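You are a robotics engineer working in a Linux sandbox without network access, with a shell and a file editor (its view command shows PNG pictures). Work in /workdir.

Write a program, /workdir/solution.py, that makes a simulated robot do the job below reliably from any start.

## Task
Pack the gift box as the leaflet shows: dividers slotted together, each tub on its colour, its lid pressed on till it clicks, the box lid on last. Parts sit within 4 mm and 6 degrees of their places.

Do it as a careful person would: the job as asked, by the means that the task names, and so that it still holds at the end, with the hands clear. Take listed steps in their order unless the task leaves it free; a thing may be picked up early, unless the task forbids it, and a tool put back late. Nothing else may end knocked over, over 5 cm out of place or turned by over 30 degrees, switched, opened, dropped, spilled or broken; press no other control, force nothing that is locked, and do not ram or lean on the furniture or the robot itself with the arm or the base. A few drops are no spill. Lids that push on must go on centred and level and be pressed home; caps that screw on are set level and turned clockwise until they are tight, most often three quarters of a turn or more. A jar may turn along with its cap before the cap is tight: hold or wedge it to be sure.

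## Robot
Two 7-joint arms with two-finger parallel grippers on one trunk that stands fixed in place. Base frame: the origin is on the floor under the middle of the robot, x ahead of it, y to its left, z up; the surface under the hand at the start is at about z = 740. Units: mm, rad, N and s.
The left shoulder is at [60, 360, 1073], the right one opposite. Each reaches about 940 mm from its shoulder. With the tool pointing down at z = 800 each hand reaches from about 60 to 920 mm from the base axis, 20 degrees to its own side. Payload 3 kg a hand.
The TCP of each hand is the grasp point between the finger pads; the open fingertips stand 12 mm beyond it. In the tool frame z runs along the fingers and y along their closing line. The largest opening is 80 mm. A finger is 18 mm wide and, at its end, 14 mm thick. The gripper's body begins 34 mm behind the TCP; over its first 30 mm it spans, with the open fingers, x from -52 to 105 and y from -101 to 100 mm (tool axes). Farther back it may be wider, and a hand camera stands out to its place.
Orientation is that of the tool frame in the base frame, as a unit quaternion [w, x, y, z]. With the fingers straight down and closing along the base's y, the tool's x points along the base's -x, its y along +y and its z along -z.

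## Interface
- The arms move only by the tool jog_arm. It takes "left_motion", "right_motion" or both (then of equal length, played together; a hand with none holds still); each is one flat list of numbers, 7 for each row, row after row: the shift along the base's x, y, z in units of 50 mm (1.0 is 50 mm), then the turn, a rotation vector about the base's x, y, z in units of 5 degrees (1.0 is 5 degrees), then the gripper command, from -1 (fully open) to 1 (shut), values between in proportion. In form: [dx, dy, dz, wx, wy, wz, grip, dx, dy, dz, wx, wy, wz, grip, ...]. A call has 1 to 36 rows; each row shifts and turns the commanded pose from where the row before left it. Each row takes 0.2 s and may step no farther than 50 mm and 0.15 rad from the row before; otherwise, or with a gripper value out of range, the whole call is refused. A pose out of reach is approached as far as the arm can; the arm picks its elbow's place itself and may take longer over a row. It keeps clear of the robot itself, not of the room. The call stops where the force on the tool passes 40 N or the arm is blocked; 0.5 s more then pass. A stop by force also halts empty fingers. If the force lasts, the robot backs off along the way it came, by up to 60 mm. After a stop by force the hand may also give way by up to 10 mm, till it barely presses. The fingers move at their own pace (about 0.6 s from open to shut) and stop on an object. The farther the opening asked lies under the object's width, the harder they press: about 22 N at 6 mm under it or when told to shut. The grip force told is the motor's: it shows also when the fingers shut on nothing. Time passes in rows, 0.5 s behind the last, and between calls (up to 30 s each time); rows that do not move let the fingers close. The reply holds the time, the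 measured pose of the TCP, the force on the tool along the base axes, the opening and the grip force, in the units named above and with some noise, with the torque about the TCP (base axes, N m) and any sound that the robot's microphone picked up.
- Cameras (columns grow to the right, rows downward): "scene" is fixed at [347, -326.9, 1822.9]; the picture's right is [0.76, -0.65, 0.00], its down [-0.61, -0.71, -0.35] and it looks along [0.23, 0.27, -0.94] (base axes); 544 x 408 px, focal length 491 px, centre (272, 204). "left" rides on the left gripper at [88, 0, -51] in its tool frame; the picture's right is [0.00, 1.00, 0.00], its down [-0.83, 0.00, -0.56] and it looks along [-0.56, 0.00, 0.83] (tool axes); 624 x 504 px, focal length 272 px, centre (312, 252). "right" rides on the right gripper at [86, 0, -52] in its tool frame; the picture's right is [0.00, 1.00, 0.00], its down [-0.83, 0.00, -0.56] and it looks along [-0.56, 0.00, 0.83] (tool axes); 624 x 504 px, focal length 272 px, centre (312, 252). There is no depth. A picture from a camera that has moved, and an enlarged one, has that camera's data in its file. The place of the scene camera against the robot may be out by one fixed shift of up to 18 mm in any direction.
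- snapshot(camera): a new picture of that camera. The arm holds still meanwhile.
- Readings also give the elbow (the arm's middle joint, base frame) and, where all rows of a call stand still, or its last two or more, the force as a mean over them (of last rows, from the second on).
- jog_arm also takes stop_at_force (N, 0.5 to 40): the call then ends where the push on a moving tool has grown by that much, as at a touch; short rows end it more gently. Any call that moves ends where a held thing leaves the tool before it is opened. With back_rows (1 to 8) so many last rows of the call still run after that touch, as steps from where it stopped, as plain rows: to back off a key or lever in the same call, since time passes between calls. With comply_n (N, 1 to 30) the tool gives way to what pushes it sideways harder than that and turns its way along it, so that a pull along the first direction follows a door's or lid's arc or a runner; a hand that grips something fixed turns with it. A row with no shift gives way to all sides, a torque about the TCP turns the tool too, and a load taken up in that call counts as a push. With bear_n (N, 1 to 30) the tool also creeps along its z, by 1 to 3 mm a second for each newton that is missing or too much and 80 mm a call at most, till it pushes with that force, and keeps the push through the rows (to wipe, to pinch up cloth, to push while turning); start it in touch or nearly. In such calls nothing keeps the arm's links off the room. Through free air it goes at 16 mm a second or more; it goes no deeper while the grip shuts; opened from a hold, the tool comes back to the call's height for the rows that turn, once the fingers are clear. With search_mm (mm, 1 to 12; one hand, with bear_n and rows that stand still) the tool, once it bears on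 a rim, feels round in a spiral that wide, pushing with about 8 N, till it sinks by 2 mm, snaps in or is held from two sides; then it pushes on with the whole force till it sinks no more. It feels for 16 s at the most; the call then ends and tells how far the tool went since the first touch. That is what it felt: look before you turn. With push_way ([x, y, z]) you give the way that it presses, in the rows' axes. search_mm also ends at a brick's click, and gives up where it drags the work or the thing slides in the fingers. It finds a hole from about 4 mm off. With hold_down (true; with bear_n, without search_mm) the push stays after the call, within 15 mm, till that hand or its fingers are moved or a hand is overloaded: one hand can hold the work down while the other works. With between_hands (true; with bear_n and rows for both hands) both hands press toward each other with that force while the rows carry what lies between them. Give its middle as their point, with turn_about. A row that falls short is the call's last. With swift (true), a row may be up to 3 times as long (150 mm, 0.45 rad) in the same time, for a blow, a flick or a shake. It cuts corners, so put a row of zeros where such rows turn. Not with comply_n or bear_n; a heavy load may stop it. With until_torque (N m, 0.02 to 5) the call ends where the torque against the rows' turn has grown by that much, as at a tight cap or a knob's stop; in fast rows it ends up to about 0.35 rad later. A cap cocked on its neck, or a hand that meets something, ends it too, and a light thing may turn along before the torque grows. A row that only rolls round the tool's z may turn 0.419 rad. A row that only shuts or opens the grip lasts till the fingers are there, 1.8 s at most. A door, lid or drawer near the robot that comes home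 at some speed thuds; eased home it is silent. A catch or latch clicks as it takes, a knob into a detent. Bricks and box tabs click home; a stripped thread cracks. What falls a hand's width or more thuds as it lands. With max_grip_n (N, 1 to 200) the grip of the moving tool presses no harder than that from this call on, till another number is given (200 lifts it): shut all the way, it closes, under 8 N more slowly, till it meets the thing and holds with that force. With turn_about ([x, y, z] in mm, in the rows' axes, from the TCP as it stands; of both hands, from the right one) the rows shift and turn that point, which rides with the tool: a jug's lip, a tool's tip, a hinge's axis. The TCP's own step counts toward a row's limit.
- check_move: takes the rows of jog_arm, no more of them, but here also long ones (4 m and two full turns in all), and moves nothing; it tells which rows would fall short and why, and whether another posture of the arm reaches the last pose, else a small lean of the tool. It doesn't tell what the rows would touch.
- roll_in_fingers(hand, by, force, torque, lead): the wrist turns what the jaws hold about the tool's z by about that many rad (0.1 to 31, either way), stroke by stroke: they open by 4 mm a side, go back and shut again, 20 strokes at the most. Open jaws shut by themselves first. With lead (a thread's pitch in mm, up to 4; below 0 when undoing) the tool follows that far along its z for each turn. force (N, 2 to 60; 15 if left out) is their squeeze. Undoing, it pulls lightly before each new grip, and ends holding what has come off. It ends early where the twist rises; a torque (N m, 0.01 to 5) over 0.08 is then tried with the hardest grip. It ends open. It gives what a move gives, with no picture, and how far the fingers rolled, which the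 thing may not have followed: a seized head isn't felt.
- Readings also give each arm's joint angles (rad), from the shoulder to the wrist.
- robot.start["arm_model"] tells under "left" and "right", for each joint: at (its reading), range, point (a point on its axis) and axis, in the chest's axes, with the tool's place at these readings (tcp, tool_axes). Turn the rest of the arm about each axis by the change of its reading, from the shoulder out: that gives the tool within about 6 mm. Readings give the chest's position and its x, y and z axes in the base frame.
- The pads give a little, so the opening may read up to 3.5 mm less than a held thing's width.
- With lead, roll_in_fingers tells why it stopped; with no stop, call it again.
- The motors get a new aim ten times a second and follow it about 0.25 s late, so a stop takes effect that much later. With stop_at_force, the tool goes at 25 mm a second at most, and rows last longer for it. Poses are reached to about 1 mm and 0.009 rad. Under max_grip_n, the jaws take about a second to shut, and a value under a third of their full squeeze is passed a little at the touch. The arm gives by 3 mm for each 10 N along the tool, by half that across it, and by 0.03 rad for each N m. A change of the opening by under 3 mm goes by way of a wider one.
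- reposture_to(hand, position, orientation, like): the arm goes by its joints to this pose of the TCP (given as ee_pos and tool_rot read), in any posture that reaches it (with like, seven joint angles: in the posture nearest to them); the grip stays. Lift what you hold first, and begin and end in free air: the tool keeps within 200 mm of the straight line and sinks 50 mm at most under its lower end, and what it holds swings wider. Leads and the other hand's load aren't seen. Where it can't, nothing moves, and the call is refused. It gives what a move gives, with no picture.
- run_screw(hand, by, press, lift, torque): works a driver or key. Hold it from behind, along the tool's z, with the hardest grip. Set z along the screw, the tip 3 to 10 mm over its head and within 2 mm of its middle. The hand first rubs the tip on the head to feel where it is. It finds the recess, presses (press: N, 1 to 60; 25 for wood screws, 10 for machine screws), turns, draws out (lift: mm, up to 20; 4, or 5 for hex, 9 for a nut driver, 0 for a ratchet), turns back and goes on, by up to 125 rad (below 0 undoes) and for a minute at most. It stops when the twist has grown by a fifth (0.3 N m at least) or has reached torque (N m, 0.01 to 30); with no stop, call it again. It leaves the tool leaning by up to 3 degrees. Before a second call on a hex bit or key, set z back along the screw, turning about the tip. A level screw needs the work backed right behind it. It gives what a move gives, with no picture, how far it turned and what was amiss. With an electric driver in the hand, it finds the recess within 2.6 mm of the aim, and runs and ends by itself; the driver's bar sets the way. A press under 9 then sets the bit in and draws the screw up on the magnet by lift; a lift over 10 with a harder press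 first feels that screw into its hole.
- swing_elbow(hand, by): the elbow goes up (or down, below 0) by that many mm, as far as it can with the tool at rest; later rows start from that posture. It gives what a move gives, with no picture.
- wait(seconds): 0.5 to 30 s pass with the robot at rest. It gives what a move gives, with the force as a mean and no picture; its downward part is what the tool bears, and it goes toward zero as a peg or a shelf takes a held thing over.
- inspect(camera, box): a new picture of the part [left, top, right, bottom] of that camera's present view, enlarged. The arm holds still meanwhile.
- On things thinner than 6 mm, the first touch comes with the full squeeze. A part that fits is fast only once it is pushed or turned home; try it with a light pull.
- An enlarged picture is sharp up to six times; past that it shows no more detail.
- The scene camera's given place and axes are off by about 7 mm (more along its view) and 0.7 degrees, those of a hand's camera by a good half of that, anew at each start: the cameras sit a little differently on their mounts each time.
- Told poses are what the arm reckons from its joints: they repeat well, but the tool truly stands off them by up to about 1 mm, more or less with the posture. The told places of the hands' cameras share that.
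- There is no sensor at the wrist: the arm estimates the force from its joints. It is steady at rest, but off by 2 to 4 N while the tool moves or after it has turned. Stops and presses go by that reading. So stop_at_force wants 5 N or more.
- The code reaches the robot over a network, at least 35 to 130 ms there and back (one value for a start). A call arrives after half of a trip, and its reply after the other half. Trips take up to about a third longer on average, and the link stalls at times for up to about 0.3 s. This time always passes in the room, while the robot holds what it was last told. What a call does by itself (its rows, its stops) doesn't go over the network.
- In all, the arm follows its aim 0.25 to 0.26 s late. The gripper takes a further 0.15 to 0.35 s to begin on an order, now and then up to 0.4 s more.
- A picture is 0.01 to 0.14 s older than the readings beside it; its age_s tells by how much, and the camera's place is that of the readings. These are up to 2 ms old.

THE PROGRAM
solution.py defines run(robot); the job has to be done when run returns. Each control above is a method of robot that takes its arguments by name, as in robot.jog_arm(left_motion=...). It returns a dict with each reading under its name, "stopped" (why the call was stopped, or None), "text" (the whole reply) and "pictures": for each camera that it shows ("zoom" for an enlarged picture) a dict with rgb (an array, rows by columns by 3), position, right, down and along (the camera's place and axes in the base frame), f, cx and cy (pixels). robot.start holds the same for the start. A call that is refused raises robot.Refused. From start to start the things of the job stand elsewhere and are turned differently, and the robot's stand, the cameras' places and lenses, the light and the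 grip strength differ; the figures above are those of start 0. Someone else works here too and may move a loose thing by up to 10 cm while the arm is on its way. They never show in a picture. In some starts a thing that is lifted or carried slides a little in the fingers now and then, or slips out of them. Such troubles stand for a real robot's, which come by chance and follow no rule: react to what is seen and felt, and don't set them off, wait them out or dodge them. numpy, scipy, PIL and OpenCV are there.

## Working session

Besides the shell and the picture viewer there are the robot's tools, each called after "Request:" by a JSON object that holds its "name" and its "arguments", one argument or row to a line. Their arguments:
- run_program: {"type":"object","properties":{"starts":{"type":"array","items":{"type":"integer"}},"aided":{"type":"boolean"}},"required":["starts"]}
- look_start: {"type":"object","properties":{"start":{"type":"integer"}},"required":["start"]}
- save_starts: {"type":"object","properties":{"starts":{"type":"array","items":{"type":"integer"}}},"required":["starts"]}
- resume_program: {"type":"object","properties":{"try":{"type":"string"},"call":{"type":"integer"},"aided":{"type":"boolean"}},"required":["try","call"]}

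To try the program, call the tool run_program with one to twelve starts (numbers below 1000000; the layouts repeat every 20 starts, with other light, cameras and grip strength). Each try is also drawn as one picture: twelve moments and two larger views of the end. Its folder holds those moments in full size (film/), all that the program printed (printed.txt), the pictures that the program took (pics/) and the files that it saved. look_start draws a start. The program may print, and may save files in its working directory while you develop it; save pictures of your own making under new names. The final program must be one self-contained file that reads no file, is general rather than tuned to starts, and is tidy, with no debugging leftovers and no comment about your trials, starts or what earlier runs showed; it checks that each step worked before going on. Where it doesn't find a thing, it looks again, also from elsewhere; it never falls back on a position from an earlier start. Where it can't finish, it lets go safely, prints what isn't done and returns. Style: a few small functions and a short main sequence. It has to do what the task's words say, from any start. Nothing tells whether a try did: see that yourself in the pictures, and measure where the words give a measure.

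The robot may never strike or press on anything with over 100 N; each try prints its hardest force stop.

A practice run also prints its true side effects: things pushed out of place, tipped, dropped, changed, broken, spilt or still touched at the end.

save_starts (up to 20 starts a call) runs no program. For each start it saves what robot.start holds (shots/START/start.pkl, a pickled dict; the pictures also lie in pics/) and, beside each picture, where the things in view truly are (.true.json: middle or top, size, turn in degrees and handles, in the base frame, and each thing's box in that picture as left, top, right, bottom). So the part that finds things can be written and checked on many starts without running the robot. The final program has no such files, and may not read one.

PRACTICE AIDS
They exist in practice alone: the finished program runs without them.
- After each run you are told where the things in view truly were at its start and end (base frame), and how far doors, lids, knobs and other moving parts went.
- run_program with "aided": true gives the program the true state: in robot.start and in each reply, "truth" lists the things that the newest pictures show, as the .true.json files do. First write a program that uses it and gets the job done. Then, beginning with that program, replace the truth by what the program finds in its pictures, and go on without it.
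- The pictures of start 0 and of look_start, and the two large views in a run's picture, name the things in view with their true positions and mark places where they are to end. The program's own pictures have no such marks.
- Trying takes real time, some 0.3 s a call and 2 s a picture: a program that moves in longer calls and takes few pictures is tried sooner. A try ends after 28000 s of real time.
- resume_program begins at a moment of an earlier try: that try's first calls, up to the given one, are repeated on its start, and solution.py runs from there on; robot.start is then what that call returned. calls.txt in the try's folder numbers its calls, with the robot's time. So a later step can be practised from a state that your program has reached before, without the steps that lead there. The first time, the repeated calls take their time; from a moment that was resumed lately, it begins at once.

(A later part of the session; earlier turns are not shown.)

```bash
cd /workdir && sed -n 330,760p solution.py
```

```text
def candidates(view, shape, level, region, yaws, count):
    """The poses within a region (x0, x1, y0, y1) where edges of its colour are most like the shape's top."""
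    cell = 2.0
    border = int(norm(shape.size[:2]) / cell) + 4
    xs, ys = (np.arange(low - cell * border, high + cell * border, cell) for low, high in (region[:2], region[2:]))
    grid = np.stack(np.meshgrid(xs, ys, [level + shape.size[2]], indexing="ij"), -1)[:, :, 0]
    rgb, seen = view.read(view.project(grid))
    width = np.clip(0.5 * norm(np.subtract(shape.colour, WOOD)), 0.15, 0.3)
    likeness = np.exp(-np.sum((chroma(rgb) - view.cast - shape.colour) ** 2, 2) / width ** 2)
    slope_x, slope_y = np.gradient(cv2.GaussianBlur(np.log(rgb + 10), (0, 0), 0.6), axis=(0, 1))
    slope = slope_x + 1j * slope_y
    field = np.sum(slope ** 2, 2) / (np.sum(np.abs(slope) ** 2, 2) + 0.005)
    field *= (0.15 + cv2.dilate(likeness, np.ones((3, 3)))) * binary_erosion(seen, iterations=2)
    scores = np.array([sum(cv2.filter2D(np.float32(part(field)), -1, np.float32(part(marks))) for part in (np.real, np.imag))
                       for marks in (stencil(shape, yaw, cell) for yaw in yaws)])[:, border:-border, border:-border]
    best, found = scores.max(0), []
    while len(found) < count and best.max() > 0.06:
        i, j = np.unravel_index(best.argmax(), best.shape)
        found.append(shift(xs[i + border], ys[j + border], level) @ turn(z=yaws[scores[:, i, j].argmax()]))
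        cv2.circle(best, (int(j), int(i)), 6, -1.0, -1)
    return found


def has_its_colour(view, shape, pose):
    """Whether the colour just inside the outline is the shape's own rather than another thing's."""
    points, normals = outline(view, pose, shape.pieces[0][0])
    inwards = np.array([2, 3])[:, None, None] * max(0.7 * view.scale(pose), 1.0) * normals
    rgb, seen = view.read(view.project(apply(pose, points)) - inwards)
    if not seen.any():
        return False
    colour = np.median(chroma(rgb[seen]), axis=0) - view.cast
    known = np.array([shape.colour, WOOD, RED, STEEL, *TUB_COLOURS.values()])
    distances = np.min([norm(colour - depth * known, axis=1) for depth in np.linspace(0.6, 1.1, 6)], axis=0)
    return distances[0] < max(distances.min() + 0.05, 0.15)


def has_its_length(view, shape, pose):
    """Whether the gold of a standing divider ends where this one's should."""
    along = np.linspace(-120, 120, 121)
    colours, seen = view.colours(apply(pose, block(along, (0,), (17,)))[None])
    gold = norm(colours - GOLD, axis=2) < norm(colours - WOOD, axis=2)
    return np.sum(seen & (gold == (np.abs(along) < shape.size[0]))) > 0.9 * np.sum(seen)


def is_it(view, shape, pose, match):
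    """Whether a fitted outline truly belongs to a thing of this shape."""
    if shape in DIVIDERS:
        return match > 0.3 and has_its_length(view, shape, pose)
    return match > 0.43 and has_its_colour(view, shape, pose)


def find(view, shape, level, region, yaws=(0,), count=8):
    """The poses of the things of this shape that stand within a region, the best match first."""
    freedom = [8, 8, 1, 0, 0, 4 * (len(yaws) > 1)]
    fits = [fit([view], shape, pose, freedom) for pose in candidates(view, shape, level, region, yaws, count)]
    found, apart = [], 16 if shape in DIVIDERS else 25
    for pose, match in sorted(fits, key=lambda pair: -pair[1]):
        if is_it(view, shape, pose, match) and all(gap(pose, other) > apart for other in found):
            found.append(pose)
    return found


# ---------------------------------------------------------------- moving

SAFE = TABLE + 100          # the empty fingers clear everything here


class Setback(Exception):
    """A step that did not work out."""


def need(condition, complaint):
    if not condition:
        raise Setback(complaint)


class Arm:
    """One arm with its gripper and its camera."""

    def __init__(self, robot, name, side):
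        self.robot, self.name, self.side = robot, name, side
        self.shoulder = shift(60, 360 * side, 1073)
        self.reply, self.opening, self.clicks = robot.start, 80.0, 0
        self.load = None        # the part that it has taken
        self.taken_at = None    # the tool's pose where it took it
        self.mount, self.cast = np.eye(4), colour_cast(robot.start["pictures"][name]["rgb"])

    @property
    def pose(self):
        w, x, y, z = self.reply[self.name + "_tool_rot"]
        pose = shift(*self.reply[self.name + "_ee_pos"])
        pose[:3, :3] = Rotation.from_quat([x, y, z, w]).as_matrix()
        return pose

    @property
    def width(self):
        return self.reply[self.name + "_gripper_width"]

    def hand(self):
        return [apply(self.pose, piece) for piece in hand_pieces(self.width)]

    def reaches(self, goal):
        """Whether the wrist, 207 mm behind the tool and 88 mm off its axis, is within the arm's length."""
        x, y, z = where(inv(goal) @ self.shoulder)
        return norm([norm([x, y]) - 88, z + 207]) < 718

    def way_to(self, goal):
        turning = Rotation.from_matrix(goal[:3, :3] @ self.pose[:3, :3].T).as_rotvec(degrees=True)
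        return np.r_[where(goal) - where(self.pose), turning]

    def jog(self, way, shares, **options):
        """Goes the way in rows of these shares; returns why it was stopped, if it was."""
        rows = [[*share * way[:3] / 50, *share * way[3:] / 5, 1 - self.opening / 40] for share in shares]
        for first in range(0, len(rows), 36):
            motion = [float(number) for row in rows[first:first + 36] for number in row]
            self.reply = self.robot.jog_arm(**{self.name + "_motion": motion}, **options)
            self.clicks += "snap" in str(self.reply.get("heard"))
            if self.reply["stopped"]:
                break
        return self.reply["stopped"]

    def move(self, goal):
        """Goes straight to a pose through free air, easing in and out, and gently with a load."""
        way = self.way_to(goal)
        count = int(max(norm(way[:3]) / (16 if self.load else 31.5), norm(way[3:]) / 5)) + 2
        shares = np.diff(1 - np.cos(np.linspace(0, np.pi, count + 1))) / 2
        stopped = self.jog(way, [*shares, 0])
        need(not stopped, f"the {self.name} hand was stopped: {stopped}")

    def settle(self, goal):
        """Goes to a pose and corrects what it is off."""
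        for _ in range(3):
            self.move(goal)
            way = self.way_to(goal)
            if norm(way[:2]) < 1.0 and abs(way[2]) < 1.5 and norm(way[3:]) < 0.6:
                break
        need(norm(way) < 3, f"the {self.name} hand does not reach")

    def feel(self, goal, force):
        """Goes slowly to a pose; returns whether it met something on the way."""
        way = self.way_to(goal)
        count = int(norm(way[:3]) / 2.5) + 1
        return bool(self.jog(way, [1 / count] * count + [0], stop_at_force=force))

    def rise(self, height):
        if where(self.pose)[2] < height:
            self.move(shift(z=height - where(self.pose)[2]) @ self.pose)

    def withdraw(self, goal):
        """Goes to a pose high over the bench and brings in the elbow, which wanders outwards."""
        self.rise(SAFE)
        try:
            self.move(goal)
        finally:
            angles = np.array(self.reply[self.name + "_joint angles"])
            if abs(angles[2]) > 0.15:
                angles[[0, 2, 4]] = angles[0] + angles[2], 0, 0
                self.reply = self.robot.reposture_to(
                    hand=self.name, position=self.reply[self.name + "_ee_pos"],
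                    orientation=self.reply[self.name + "_tool_rot"], like=angles.tolist())

    def fingers(self, opening, squeeze=200):
        self.opening = opening
        self.jog(np.zeros(6), [0, 0, 0], max_grip_n=squeeze)

    def picture(self):
        return View(self.robot.snapshot(camera=self.name)["pictures"][self.name], self.mount, self.cast)

    def look(self):
        return self.picture().without(self.hand())


# ---------------------------------------------------------------- the bench

TURNS = np.arange(-30, 31, 3)
ON_TABLE = [6, 6, 0.5, 0, 0, 3]
BOX_REGION = (400, 800, -250, 200)


class Bench:
    """The two arms and what is known of the box."""

    def __init__(self, robot):
        self.troubles = Setback, robot.Refused
        self.left, self.right = Arm(robot, "left", 1), Arm(robot, "right", -1)
        self.box = shift(590, -30, TABLE)
        self.cells = {}     # each tub's cell, in the box's frame
        self.packed = []    # the parts that are in the box
        self.fallen = {}    # the shapes that have slipped out, each with what stood about before it did
        self.failed = []    # the tool's poses in which it has failed to take a fallen part

    def near_box(self, x, y, z):
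        return where(self.box) + [x, y, z]

    def fixtures(self):
        """The box and what is in it, as (shape, pose)."""
        return [(BOX, self.box)] + [(part.shape, self.box @ part.seat) for part in self.packed]

    def other(self, arm):
        return self.right if arm is self.left else self.left

    def park(self, arm):
        aside = tool_at((600, where(self.box)[1] + 440 * arm.side, TABLE + 260))
        if norm(arm.way_to(aside)) > 20:
            arm.withdraw(aside)

    def survey(self, arm, attempt):
        """A picture of this arm's half of the table, from another place at each attempt."""
        x, y, pitch = [(-40, 270, 15), (20, 350, 25), (-110, 170, 5)][attempt % 3]
        self.park(self.other(arm))
        arm.rise(SAFE)
        arm.opening = 80
        arm.withdraw(tool_at(self.near_box(x, (y if arm.side > 0 else -70 - y), 320), 0, pitch))
        return arm.look()

    def refind_box(self, views):
        """Follows the box, which may have been moved."""
        def fitted(pose):
            hidden = [apply(pose @ part.seat, part.shape.points) for part in self.packed]
            return refit([view.without(hidden) for view in views], BOX, pose, ON_TABLE)

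        pose, match = fitted(self.box)
        if match < 0.4:
            guesses = candidates(views[-1], BOX, TABLE, BOX_REGION, TURNS, 3)
            pose, match = best_of([(pose, match), *map(fitted, guesses)])
        need(match > 0.4, "the box is not where it was")
        self.box = pose


def find_box(view):
    """The empty box, as it seems to stand to a camera that may sit askew."""
    fits = [fit([view], BOX, pose, [10, 10, 8, 0.5, 0.5, 5], 14) for pose in candidates(view, BOX, TABLE, BOX_REGION, TURNS, 2)]
    need(fits and best_of(fits)[1] > 0.4, "the box is not to be seen")
    return best_of(fits)[0]


def read_spots(view, box):
    """Which tub belongs in which cell, by the colours on the box's floor."""
    colours = [np.median(view.colours(apply(box, ring(20, FLOOR, *cell))[None])[0][0], axis=0) for cell in CELLS]
    names, unlike = list(TUB_COLOURS), np.array(colours)[:, None] - list(TUB_COLOURS.values())
    cells, tubs = linear_sum_assignment(np.sum(unlike ** 2, axis=2))
    return {names[tub]: shift(*CELLS[cell], FLOOR) for cell, tub in zip(cells, tubs)}


def calibrate(bench, arm):
    """Finds how the camera truly sits on the hand, from three looks at the empty box and at the open fingers."""
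    sights, box_marks = [], np.vstack([BOX.points, [(*cell, FLOOR) for cell in CELLS]])
    pad_marks = block((0,), (-45, 45), (0, 6))
    for x, y, z, yaw, pitch in [(-40, 0, 160, 0, 5), (-30, 0, 200, -45, -5), (20, 20, 160, -90, 15)]:
        arm.move(tool_at(bench.near_box(x, y * arm.side, z), yaw * arm.side, pitch))
        view = arm.picture()
        pads, pad_match = refit([view], PADS, arm.pose, [7, 7, 7, 0.5, 0.5, 0.5], 6)
        view = view.without(arm.hand())
        pose = find_box(view)
        bench.cells = bench.cells or read_spots(view, pose)
        spots = [(apply(cell, ring(27, 0)), TUB_COLOURS[name]) for name, cell in bench.cells.items()]
        pose, match = fit([view], replace(BOX, pieces=(*BOX.pieces, *spots)), pose, [10, 10, 8, 1, 1, 5], 6)
        need(min(match, pad_match) > 0.5, "the box and the fingers are not seen clearly")
        sights.append((view, arm.pose, view.project(np.vstack([apply(pose, box_marks), apply(pads, pad_marks)]))))

    def misses(guess):
        for view, _, _ in sights:
            view.camera = view.told @ step(guess[:6])
        box = apply(shift(*guess[6:8], TABLE) @ turn(z=guess[8]), box_marks)
        return np.ravel([view.project(np.vstack([box, apply(tool, pad_marks)])) - pixels for view, tool, pixels in sights])

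    best = least_squares(misses, [0, 0, 0, 0, 0, 0, *where(pose)[:2], heading(pose)])
    need(np.std(best.fun) < 1.5, "the looks at the box disagree")
    arm.mount, bench.box = step(best.x[:6]), shift(*best.x[6:8], TABLE) @ turn(z=best.x[8])


def get_ready(bench, attempt):
    for arm in (bench.right, bench.left):
        arm.rise(TABLE + 220)
        bench.park(arm)
    bench.cells = {}
    bench.box = shift(*where(find_box(bench.survey(bench.left, attempt + 2)))[:2], TABLE)
    for arm in (bench.right, bench.left):
        bench.park(bench.other(arm))
        calibrate(bench, arm)


def standing(view, shape, region, trays):
    """The round things of a shape in view, each at the height of the table or of the tray under it."""
    found = []
    for pose in find(view, shape, TABLE + FLOOR / 2, region, count=14 if shape is LID else 6):
        on_tray = any(np.all(np.abs(where(inv(tray) @ pose)[:2]) < TRAY.size[:2]) for tray in trays)
        found.append(fit([view], shape, shift(*where(pose)[:2], TABLE + FLOOR * on_tray), [4, 4, 0, 0, 0, 0], 3)[0])
    return found


def loose_things(bench, arm, attempt):
    """What stands round the box on this arm's side, as (shape, pose)."""
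    view = bench.survey(arm, attempt).without([apply(bench.box, block((-71, 71), (-105, 105), (0, 52)))])
    x, y, _ = where(bench.box)
    region = (x - 300, x + 380, *((y - 250, y + 700) if arm is bench.left else (y - 750, y + 100)))
    trays = find(view.unshaded(), TRAY, TABLE, region, TURNS, 3)
    things = [(TRAY, pose) for pose in trays]
    if arm is bench.left:
        for shape in set(TUBS.values()) - {part.shape for part in bench.packed}:
            things += [(shape, pose) for pose in standing(view, shape, region, trays)[:1]]
    else:
        things += [(LID, pose) for pose in standing(view, LID, region, trays)]
        for pose in find(view, BOX_LID, TABLE, region, TURNS, 3)[:1]:
            things += [(BOX_LID, pose), (BOW, pose)]
    return things


def dividers_in_rack(bench, attempt):
    """The loose dividers, as (shape, pose)."""
    bench.park(bench.right)
    bench.left.opening = 80
    bench.left.move(tool_at(bench.near_box(*[(40, 280, 190), (90, 330, 230), (0, 230, 160)][attempt % 3]), 0, 5))
    view, (x, y, _) = bench.left.look(), where(bench.box)
    return [(shape, pose) for shape in DIVIDERS
            for pose in find(view, shape, TABLE + 8, (x, x + 300, y + 150, y + 450), TURNS - 90, 12)]


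# ---------------------------------------------------------------- picking and placing


@dataclass(frozen=True, eq=False)
class Part:
    """A thing that goes into the box, and how it is handled."""
    shape: Shape
    seat: np.ndarray        # its place in the box's frame
    arm: Arm
    tool: np.ndarray        # the tool's pose in its frame
    width: float            # what the gripper reads when it holds it
    opening: float          # the gripper's opening round it
    depth: float            # how far it sinks into its place
    lookout: tuple          # from where it is looked at, as a shift of the tool in its frame
    side_view: tuple = ()   # the other camera's view of it: yaw, distance and how far under it to aim
    sag: float = 0.0        # room left under it on the way, in case an end swings down
    on: "Part" = None       # the packed part that it clicks on to
    among: list = ()        # the things that stood round it when it was taken, as (shape, pose)

    def in_hand(self):
        return abs(self.arm.width - self.width) < min(2, self.width / 2)


def clearance(points, shape, pose):
    """How near these points come to a standing thing; of a tray or the box only the rim counts."""
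    local = apply(inv(pose), points)
    beyond = np.abs(local[:, :2]) - shape.size[:2] + shape.rounding
    outside = norm(np.maximum(beyond, 0), axis=1) + np.minimum(beyond.max(1), 0) - shape.rounding
    if shape in (TRAY, BOX):
        outside = np.abs(outside + 2.75) - 2.75
    return np.maximum(outside, 2 * (local[:, 2] - shape.size[2])).min()


def room_for(part, pose, obstacles, enough):
    """The room that the hand has when it takes the part at this pose; more than enough does not count."""
    edge = part.opening / 2
    hand = np.vstack([block((-9, 0, 9), np.outer((-1, 1), np.linspace(part.width / 2 + 2, edge + 14, 7)).ravel(), (12,)),
                      block((-12, 12), (-edge - 24, edge + 24), (-18,)),
                      block((-32, 0, 32), np.linspace(-100, 100, 11), (-34,)),
                      block((60, 80, 105), (-20, 20), (-34,))])
    return min([enough, *(clearance(apply(pose @ part.tool, hand), *thing) for thing in obstacles)])


def roomiest(part, pose, obstacles):
    """A round part's pose, turned so that the hand has most room to take it, and that room."""
    poses = [shift(*where(pose)) @ turn(z=-part.arm.side * (45 + yaw)) for yaw in sorted(range(-85, 86, 5), key=abs)]
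    return best_of((pose, room_for(part, pose, obstacles, 7)) for pose in poses)


def leaning(part, *poses):
    """The round part, held with the fingers leaning forward as far as it takes to reach these poses."""
    lean = np.clip((max(gap(pose, part.arm.shoulder) for pose in poses) - 780) / 3.5, 0, 15)
    return replace(part, tool=shift(z=lean / 8) @ part.tool @ turn(y=-lean))


def upright(pose):
    """The pose of a part that may lean, once the fingers have set it straight."""
    return shift(*apply(pose, (0, 0, 13))) @ shift(z=-13) @ turn(z=heading(pose))


def sight(part, pose):
    """Looks at a loose part from close by till it is seen where it was expected; returns its pose."""
    leans = (-8, 0, 8) if part.shape in DIVIDERS else (0,)
    freedom = [6, 6, 0.3, max(leans) / 2, 0, 0 if part.shape.rounding else 3]
    part.arm.opening = part.opening
    for _ in range(4):
        part.arm.move(pose @ shift(*part.lookout) @ part.tool)
        view, expected = part.arm.look(), pose
        pose, match = refit([view], part.shape, pose, freedom, 8, [turn(x=lean) for lean in leans])
        need(match > 0.4 and has_its_colour(view, part.shape, pose), f"the {part.shape.name} is not where it was")
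        pose = upright(pose)
        if gap(pose, expected) < 3:
            return pose
    raise Setback(f"the {part.shape.name} does not lie still")


def nudge(part, pose):
    """Slides a lid, under the shut fingertips, to where the fingers can get round it."""
    def room(goal):
        return min(roomiest(part, goal, part.among)[1], *(clearance(apply(goal, LID.points), *thing) for thing in part.among))

    arm, way = part.arm, max(ring(16, 0)[::4], key=lambda way: room(shift(*way) @ pose))
    touch = sight(part, pose) @ tool_at((0, 0, LID.size[2] + 12))
    arm.opening = 0
    arm.settle(shift(z=10) @ touch)
    need(arm.feel(shift(z=-5) @ touch, 5), "the fingers missed the tub lid")
    arm.jog(np.r_[way, 0, 0, 0], [1 / 8] * 8 + [0], bear_n=6)
    arm.rise(SAFE)


def grasp(part, pose):
    arm = part.arm
    arm.opening = part.opening
    goal = pose @ part.tool
    arm.settle(goal @ shift(z=-22))
    need(not arm.feel(goal, 8) or norm(arm.way_to(goal)[:3]) < 3.5, f"the fingers met something beside the {part.shape.name}")
    arm.fingers(0)
    if not part.in_hand():
        arm.fingers(part.opening)
        raise Setback(f"the fingers missed the {part.shape.name}")
    arm.load, arm.taken_at = part, goal


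def pick(part, pose):
    grasp(part, pose)
    part.arm.rise(where(part.arm.pose)[2] + part.lookout[2] + part.sag + 4)


def look_over(bench, part, pose):
    """Brings the hand to its lookout over this pose of the part; returns the views of it."""
    arm, other, pose = part.arm, bench.other(part.arm), pose @ shift(*part.lookout)
    arm.move(pose @ part.tool)
```

```bash
cd /workdir && sed -n 760,1170p solution.py
```

```text
    arm.move(pose @ part.tool)
    if not part.side_view:
        return [arm.look()]
    yaw, distance, under = part.side_view
    tool = tool_at((0, 0, 0), heading(bench.box) + yaw, -24)
    aim = apply(tool, np.array([86, 0, -52]) + distance * np.array([-0.56, 0, 0.83]))
    other.move(shift(*where(pose) - aim) @ shift(z=-under) @ tool)
    return [arm.look().without(other.hand()), other.look().without(arm.hand())]


def as_held(part, views):
    """The part with the tool where it truly is on it, for it may have slid or swung in the fingers."""
    arm, swings = part.arm, [turn(y=angle) for angle in range(-18, 19, 6)]
    need(part.in_hand(), f"the {part.shape.name} slipped out")
    pose, match = refit(views, part.shape.seen_from(part.tool), arm.pose, [8, 0.5, 8, 0.3, 6, 0.3], 12, swings)
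    need(match > 0.35, f"the {part.shape.name} is not seen in the hand")
    slide = inv(pose) @ arm.pose
    if part.shape in DIVIDERS and norm(where(slide)) < 3.5 and tilt(slide) < 3:
        return part     # less than the view from the side can tell
    arm.taken_at = arm.taken_at @ slide
    return replace(part, tool=part.tool @ slide)


def press(arm, clicks):
    """Presses the held lid down till there have been more than so many clicks."""
    outward = np.r_[(where(arm.pose) - where(arm.shoulder))[:2] / gap(arm.pose, arm.shoulder), 0]
    for depth in (9, 14):
        if arm.clicks == clicks:
            push = -depth * (np.array([0, 0, 1]) + 0.35 * outward)     # the arm gives outwards under the load
            arm.feel(shift(*push) @ arm.pose, 30)
            arm.move(shift(*-0.85 * push) @ arm.pose)


def place(bench, part):
    """Sets the held part into its seat, or clicks it on to the packed part under that, and lets go."""
    arm, on, target, clicks = part.arm, part.on, bench.box @ part.seat, part.arm.clicks
    for aside in [(0, 0), (-1.5, 0), (1.5, 0), (0, -1.2), (0, 1.2), (-2.5, 0), (2.5, 0)]:
        views, expected = look_over(bench, part, shift(z=part.sag) @ target), target
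        part = as_held(part, views)
        views = [view.without([apply(arm.pose @ inv(part.tool), part.shape.points)]) for view in views]
        bench.refind_box(views)
        target = bench.box @ part.seat
        if gap(target, expected) > 10:
            continue
        if on:
            under, match = refit(views, on.shape, bench.box @ on.seat, [4, 4, 0.3, 0, 0, 0])
            need(match > 0.35, f"the {on.shape.name} is not in its place")
            target[:2, 3] = where(under)[:2]
        goal = (target @ shift(*aside) if part.shape in DIVIDERS else target) @ part.tool
        arm.settle(shift(z=part.depth + 6) @ goal)
        arm.feel(shift(z=-4) @ goal, 7)
        need(part.in_hand(), f"the {part.shape.name} slipped out")
        down = where(arm.pose)[2] < where(goal)[2] + 5
        if down and on:
            press(arm, clicks)
        if arm.clicks > clicks if on else down:
            return let_go(arm)
        arm.rise(where(goal)[2] + part.depth + 6)
    raise Setback(f"the {part.shape.name} does not go into its place")


def let_go(arm):
    """Opens by stages, for a part may cling to a finger that leaves it at once."""
    arm.fingers(0, squeeze=5)
    for wider in (3, 7):
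        arm.fingers(min(arm.width + wider, 80))
    arm.load = None
    arm.rise(SAFE)


def put_back(bench, arm):
    """Returns what the hand still holds to where it was taken, or notes that it has fallen."""
    if arm.load:
        arm.fingers(0)
    if arm.load and arm.width > 1:
        arm.rise(where(arm.taken_at)[2] + 100)
        arm.move(shift(z=100) @ arm.taken_at)
        arm.feel(shift(z=-2) @ arm.taken_at, 7)
        let_go(arm)
    elif arm.load:
        bench.fallen[arm.load.shape], arm.load = arm.load.among, None


# ---------------------------------------------------------------- parts that have fallen

LEVELS = TABLE + np.array([2, 20, 38])      # what a part may lie on: the table, a rim, a tub


def ways_to_lie(shape):
    """Poses in which a part may come to rest, each with the yaws at which it looks different from above."""
    leans = (0,) if shape is BOX_LID else (0, 30, -30, 55, -55) if shape is LID else (0, 45, -45, 90)
    for lean in leans:
        lying = turn(x=lean) @ inv(shape.middle)
        lying = shift(z=-apply(lying, shape.points)[:, 2].min()) @ lying
        yield lying, np.arange(0, 180, 4 if not shape.rounding else 15 if lean else 180)


def ground_plan(shape, lying):
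    """A lying part as it looks from above, at the height of its middle."""
    flatten = shift(z=where(lying @ shape.middle)[2]) @ np.diag([1, 1, 0, 1]) @ lying
    pieces = shape.body().pieces + shape.face().pieces
    return replace(shape, pieces=tuple((apply(flatten, corners), colour) for corners, colour in pieces))


def fit_freely(views, shape, pose, doubt):
    """Like fit, for a part's body that may lean any way."""
    middle, match = fit(views, shape.body().seen_from(shape.middle), pose @ shape.middle,
                        [doubt, doubt, doubt, 12, 12, 0 if shape.rounding else 5], doubt)
    return middle @ inv(shape.middle), match


def is_among(shape, pose, things):
    return any(kind is shape and norm(where(at @ shape.middle) - where(pose @ shape.middle)) < 10 for kind, at in things)


def search(bench, arm, shape, undisturbed):
    """Where a part may have come to lie, the likeliest place first; that of an undisturbed one is less likely."""
    views, found, (x, y, _) = [], [], where(bench.box)
    for ahead, aside, height, yaw in [(40, 320, 280, 0), (20, 120, 240, 0), (60, -70, 240, -90)]:
        arm.move(tool_at(bench.near_box(ahead, aside * arm.side, height), yaw * arm.side, 25))
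        views.append(arm.look())
    region = (x - 280, x + 280, *sorted((y - 220 * arm.side, y + 600 * arm.side)))
    fits = [fit_freely(views, shape, pose @ lying, 10)
            for (lying, yaws), view, level in product(ways_to_lie(shape), views, LEVELS)
            for pose in candidates(view, ground_plan(shape, lying), level, region, yaws, 10 if shape is LID else 3)]
    for pose, _ in sorted(fits, key=lambda pair: 0.35 * is_among(shape, pair[0], undisturbed) - pair[1]):
        if not is_among(shape, pose, bench.fixtures() + found) and any(has_its_colour(view, shape.body(), pose) for view in views):
            found.append((shape, pose))
    return [pose for _, pose in found]


def shows_its_top(views, shape, pose):
    """How much these views tell that the part's top is where this pose has it: by slots, contents or markings."""
    def shades(view, lines):
        return np.log(view.read(view.project(apply(pose, lines)))[0] + 10)

    if shape.slots:
        lines = [block(x + np.arange(-5, 6), (0,), (z,)) for x, z in shape.slots]
        return np.mean([np.ptp(shades(view, lines), axis=1) for view in views])
    cameras = [apply(inv(pose @ shape.middle @ shape.middle), where(view.camera)) for view in views]
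    views = [view for view, camera in zip(views, cameras) if camera[2] > 0.25 * norm(camera)]
    if shape in TUBS.values():
        mouth = [ring(radius, shape.size[2]) for radius in (6, 10, 14, 17, 20)]
        return sum(np.ptp(np.percentile(shades(view, mouth), (15, 85), axis=(0, 1)), axis=0).mean() - 0.5 for view in views)
    return sum(fit([view], shape.face(), pose, [0.5, 0.5, 0.5, 1, 1, 0], 2)[1] - 0.45 for view in views)


def examine(arm, shape, pose):
    """Looks at a fallen part from three sides; returns its pose, the right way up, and the match."""
    views, above = [], where(pose @ shape.middle) + [-50, 0, 70 + 0.6 * shape.size[:2].max()]
    for yaw in (35, -45, -125):
        arm.move(tool_at(above, yaw * arm.side))
        views.append(arm.look())
    leans = [shape.middle @ turn(x, y) @ inv(shape.middle) for x, y in product((-25, 0, 25), repeat=2)]
    pose, _ = best_of(fit_freely(views, shape, pose @ lean @ flip, 10) for lean, flip in product(leans, (np.eye(4), shape.flip)))
    both_ways = [fit_freely(views, shape, way, 3) for way in (pose, pose @ shape.flip)]
    pose, match = max(both_ways, key=lambda way: way[1] + 0.3 * shows_its_top(views, shape, way[0]))
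    return pose, match * any(has_its_colour(view, shape.body(), pose) for view in views)


def mirrored(bench, part):
    """The part as the other arm would put it in."""
    side_view = part.side_view and (-part.side_view[0], *part.side_view[1:])
    seat = shift(*where(part.seat)) @ turn(z=-heading(part.seat))
    return replace(part, arm=bench.other(part.arm), seat=seat, side_view=side_view)


def holds_on(part):
    """The ways to hold a part: as usual, and those that leave the usual one free for the other hand."""
    shape, side = part.shape, part.arm.side
    if shape in DIVIDERS:
        flat = [shift(shape.size[0] - 12, 0, 13) @ turn(x=x) @ tool_at((0, 0, 10), 180) for x in (-90, 90)]
        return [part, *(replace(part, tool=tool, width=24.5, opening=38) for tool in flat)]
    if shape is BOX_LID:
        return [part]
    holds = [part, replace(part, tool=turn(z=-70 * side) @ shape.flip @ part.tool)]
    if shape is not LID:
        holds += [replace(part, tool=shape.middle @ turn(y=90) @ tool_at((0, 0, 26), yaw), width=41, opening=54) for yaw in (-90, 90)]
    return holds


def rolled(shape, pose, roll):
    """A part's pose once it has rolled about its length on whatever it lies on."""
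    turned = pose @ shape.middle @ turn(x=roll) @ inv(shape.middle)
    return shift(z=apply(pose, shape.points)[:, 2].min() - apply(turned, shape.points)[:, 2].min()) @ turned


def best_hold(parts, pose, obstacles, failed):
    """Of the holds on a fallen part, an untried one with the hand upright and clear: the part, its hold and its pose.

    A divider may be taken askew, for the closing fingers roll it square."""
    shape, usual, choices = parts[0].shape, tool_at((0, 0, 0), -45 * parts[0].arm.side), []
    yaws, rolls = range(0, 360, 5 if shape.rounding else 180), range(-45, 46, 15) if shape in DIVIDERS else (0,)
    for part, yaw, roll in product(parts, yaws, rolls):
        turned = rolled(shape, pose @ turn(z=yaw), roll)
        for hold in holds_on(replace(part, opening=part.opening + abs(roll) / 3)):
            tool = turned @ hold.tool
            lean, twist = 180 - tilt(tool), angle(tool, usual)
            possible = lean < 50 and twist < 135 and part.arm.reaches(tool)
            room = room_for(hold, turned, obstacles, 5) if possible else -np.inf
            if room > -5:
                merit = room - lean / 10 - abs(roll) / 20 - twist / 100 + 2 * (hold.tool is part.tool)
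                merit -= 6 * sum(gap(tool, other) < 25 and angle(tool, other) < 35 for other in failed)
                choices.append((part, merit, hold, turned))
    need(choices, f"there is no way to take the {shape.name}")
    part, _, hold, turned = best_of(choices)
    return part, hold, turned


def hand_over(bench, held, part):
    """Passes a part from the hand that holds it somehow to the other one, which takes it as usual."""
    giver, taker = held.arm, part.arm
    facing = [tool_at((0, 0, 0), -90 * arm.side, -45) for arm in (giver, taker)]
    axes = [np.hstack([tool[:3, :3] for tool in tools]).T for tools in (facing, (held.tool, part.tool))]
    pose = shift(*bench.near_box(-60, 0, 190))
    pose[:3, :3] = Rotation.align_vectors(*axes, weights=[0.3, 0.3, 1] * 2)[0].as_matrix()
    giver.rise(TABLE + 170)
    giver.move(tool_at(where(giver.pose), -45 * giver.side))
    giver.settle(pose @ held.tool)
    taker.opening = part.opening + 10
    taker.move(pose @ part.tool @ shift(z=-90))
    grasp(replace(part, opening=taker.opening), giver.pose @ inv(held.tool))
    taker.taken_at = bench.box @ part.seat @ part.tool
    let_go(giver)
    giver.move(giver.pose @ shift(z=-90))
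    bench.park(giver)


def locate(bench, arm, shape):
    """Finds a part that may lie anyhow; returns its pose and what stands round it."""
    things = loose_things(bench, arm, 0)
    undisturbed = bench.fallen.get(shape, things)
    for guess in search(bench, arm, shape, undisturbed)[:4]:
        pose, match = examine(arm, shape, guess)
        if match > 0.45 and not is_among(shape, pose, bench.fixtures()):
            others = [(kind, at) for kind, at in things if kind not in (shape, BOW) or gap(at, pose @ shape.middle) > 20]
            racked = [thing for thing in undisturbed if thing[0] in DIVIDERS]
            return pose, [(TABLE_TOP, shift(z=TABLE - 4)), *bench.fixtures(), *others, *racked]
    raise Setback(f"the {shape.name} is nowhere to be seen")


def retrieve(bench, parts):
    """Takes up the first of these parts however it lies; returns it as it is held in the end."""
    arm, shape, seat = parts[0].arm, parts[0].shape, bench.box @ parts[0].seat
    pose, obstacles = locate(bench, arm, shape)
    parts = [replace(part, among=bench.fallen.get(shape, [])) for part in parts if part.shape is shape]
    part, held, pose = best_hold([leaning(part, pose, seat) for part in parts], pose, obstacles, bench.failed)
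    bench.failed.append(pose @ held.tool)
    arm.opening = held.opening
    arm.move(tool_at(where(arm.pose), -45 * arm.side))
    arm.move(pose @ held.tool @ shift(z=-90))
    pick(held, pose)
    bench.failed.clear()
    if held.tool is part.tool:
        return held
    part = leaning(mirrored(bench, parts[0]), seat)
    hand_over(bench, held, part)
    return part


# ---------------------------------------------------------------- the job


def pick_divider(bench, attempt, parts):
    """Picks a divider out of the rack, by the first of these holds that its neighbours leave room for."""
    things, choices = dividers_in_rack(bench, attempt), []
    for part, (shape, pose) in product(parts, things):
        if shape is part.shape:
            others = [thing for thing in things if thing[1] is not pose]
            choices.append((pose, room_for(part, pose, others, 3), replace(part, among=others)))
    need(choices, f"no {parts[0].shape.name} is to be seen")
    pose, _, part = best_of(choices)
    pick(part, sight(part, pose))
    return part


def pick_round(bench, attempt, parts):
    """Of the loose round things that these parts could be, picks the one with most room for the hand."""
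    for _ in range(3):
        things, choices = loose_things(bench, parts[0].arm, attempt), []
        for part, (shape, pose) in product(parts, things):
            if shape is part.shape:
                others = bench.fixtures() + [thing for thing in things if thing[1] is not pose]
                choices.append((*roomiest(part, pose, others), replace(part, among=others)))
        need(choices, f"no {parts[0].shape.name} is to be seen")
        pose, room, part = best_of(choices)
        if room > 1:
            part = leaning(part, pose, bench.box @ part.seat)
            pick(part, sight(part, pose))
            return part
        need(part.shape is LID, f"there is no room to take the {part.shape.name}")
        nudge(part, pose)
    raise Setback("there is no room to take a tub lid")


def pick_box_lid(bench, attempt, parts):
    found = [pose for shape, pose in loose_things(bench, bench.right, attempt) if shape is BOX_LID]
    need(found, "the box lid is not to be seen")
    pick(parts[0], sight(parts[0], found[0]))
    return parts[0]


def pack(bench, attempt, parts, pick_one):
    """Packs one of these parts, a fallen one first; every fourth attempt goes about finding it the other way."""
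    lost = [part for part in parts if part.shape in bench.fallen]
    if bool(lost) == (attempt % 4 == 3):
        part = pick_one(bench, attempt, lost or parts)
    else:
        part = retrieve(bench, lost or parts)
    bench.fallen.pop(part.shape, None)
    place(bench, part)
    bench.packed.append(replace(part, on=None, depth=part.on.depth) if part.on else part)


def pack_divider(bench, attempt, shape, seat):
    """Dividers are held left of their middle, which keeps the hand away from the leaflet."""
    parts = [Part(shape, seat, bench.left, tool_at((from_end - shape.size[0], 0, 23)), width=2, opening=opening,
                  depth=26, lookout=(0, -20, 62), side_view=(heading(seat) + 90, 300, 0), sag=36)
             for opening in (20, 10) for from_end in (31, 12)]
    pack(bench, attempt, parts, pick_divider)


def pack_tub(bench, attempt):
    parts = [Part(TUBS[name], cell @ turn(z=-45), bench.left, tool_at((0, 0, 39.5)),
                  width=51, opening=70, depth=26, lookout=(0, 0, 58))
             for name, cell in bench.cells.items() if all(part.shape is not TUBS[name] for part in bench.packed)]
    pack(bench, attempt, parts, pick_round)


def close_tub(bench, attempt, name):
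    tub = next(part for part in bench.packed if part.shape is TUBS[name])
    part = Part(LID, bench.cells[name] @ shift(z=34.5) @ turn(z=45), bench.right, tool_at((0, 0, 14)),
                width=53, opening=61, depth=12, lookout=(30, 0, 58), on=tub)
    pack(bench, attempt, [part], pick_round)


def close_box(bench, attempt):
    part = Part(BOX_LID, shift(z=15), bench.right, tool_at((0, 0, 52), 90),
                width=22, opening=40, depth=36, lookout=(0, 0, 70), side_view=(-50, 340, 20))
    pack(bench, attempt, [part], pick_box_lid)


def confirm(bench, attempt):
    """Sees that the part packed last sits in its place, and sets it anew as long as it does not."""
    part = bench.packed[-1]
    for _ in range(3):
        views = look_over(bench, part, shift(z=20 * (attempt % 4)) @ bench.box @ part.seat)
        if part.shape is not BOX_LID:
            bench.refind_box(views)
        seat = bench.box @ part.seat
        if part.shape in DIVIDERS:
            pose, match = refit(views, part.shape.top_edge(), seat, [0.5, 3, 4, 0, 2, 1])
        else:
            pose, match = refit(views, part.shape, seat, [4, 4, 3, 2, 2, 0 if part.shape.rounding else 2])
        need(match > (0.5 if part.shape.rounding else 0.35), f"the {part.shape.name} is not seen in its place")
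        if gap(pose, seat) < 3 and where(pose)[2] < where(seat)[2] + 4 and tilt(pose) < 4:
            return
        pick(part, upright(pose))
        place(bench, part)
    raise Setback(f"the {part.shape.name} does not stay in its place")


def recover(bench):
    """Empties the hands, draws them back and looks whether the box has been moved."""
    for arm in (bench.left, bench.right):
        put_back(bench, arm)
        bench.park(arm)
    if bench.cells and all(part.shape is not BOX_LID for part in bench.packed):
        bench.refind_box([bench.survey(bench.left, 2)])


def persist(bench, action, *details):
    """Tries a step till it works; returns whether it did."""
    for attempt in range(8):
        try:
            if attempt:
                recover(bench)
            action(bench, attempt, *details)
            return True
        except bench.troubles as setback:
            print("Setback:", setback)
    return False


def run(robot):
    bench = Bench(robot)
    steps = [("long divider", pack_divider, LONG, shift(z=FLOOR) @ turn(z=-90)),
             *[("short divider", pack_divider, SHORT, shift(0, y, FLOOR)) for y in (-34.2, 34.2)],
             *[("tub", pack_tub)] * len(TUBS),
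             *[(f"lid on the {name} tub", close_tub, name) for name in TUBS],
             ("box lid", close_box)]
    if persist(bench, get_ready):
        for _ in range(len(steps) + 2):
            if not steps or not persist(bench, *steps[0][1:]):
                break
            if persist(bench, confirm):
                steps.pop(0)
            else:
                bench.packed.pop()
    for arm in (bench.left, bench.right):
        with suppress(*bench.troubles):
            put_back(bench, arm)
            bench.park(arm)
    print("Not done: " + ", ".join(name for name, *_ in steps) if steps else "The gift box is packed.")
```

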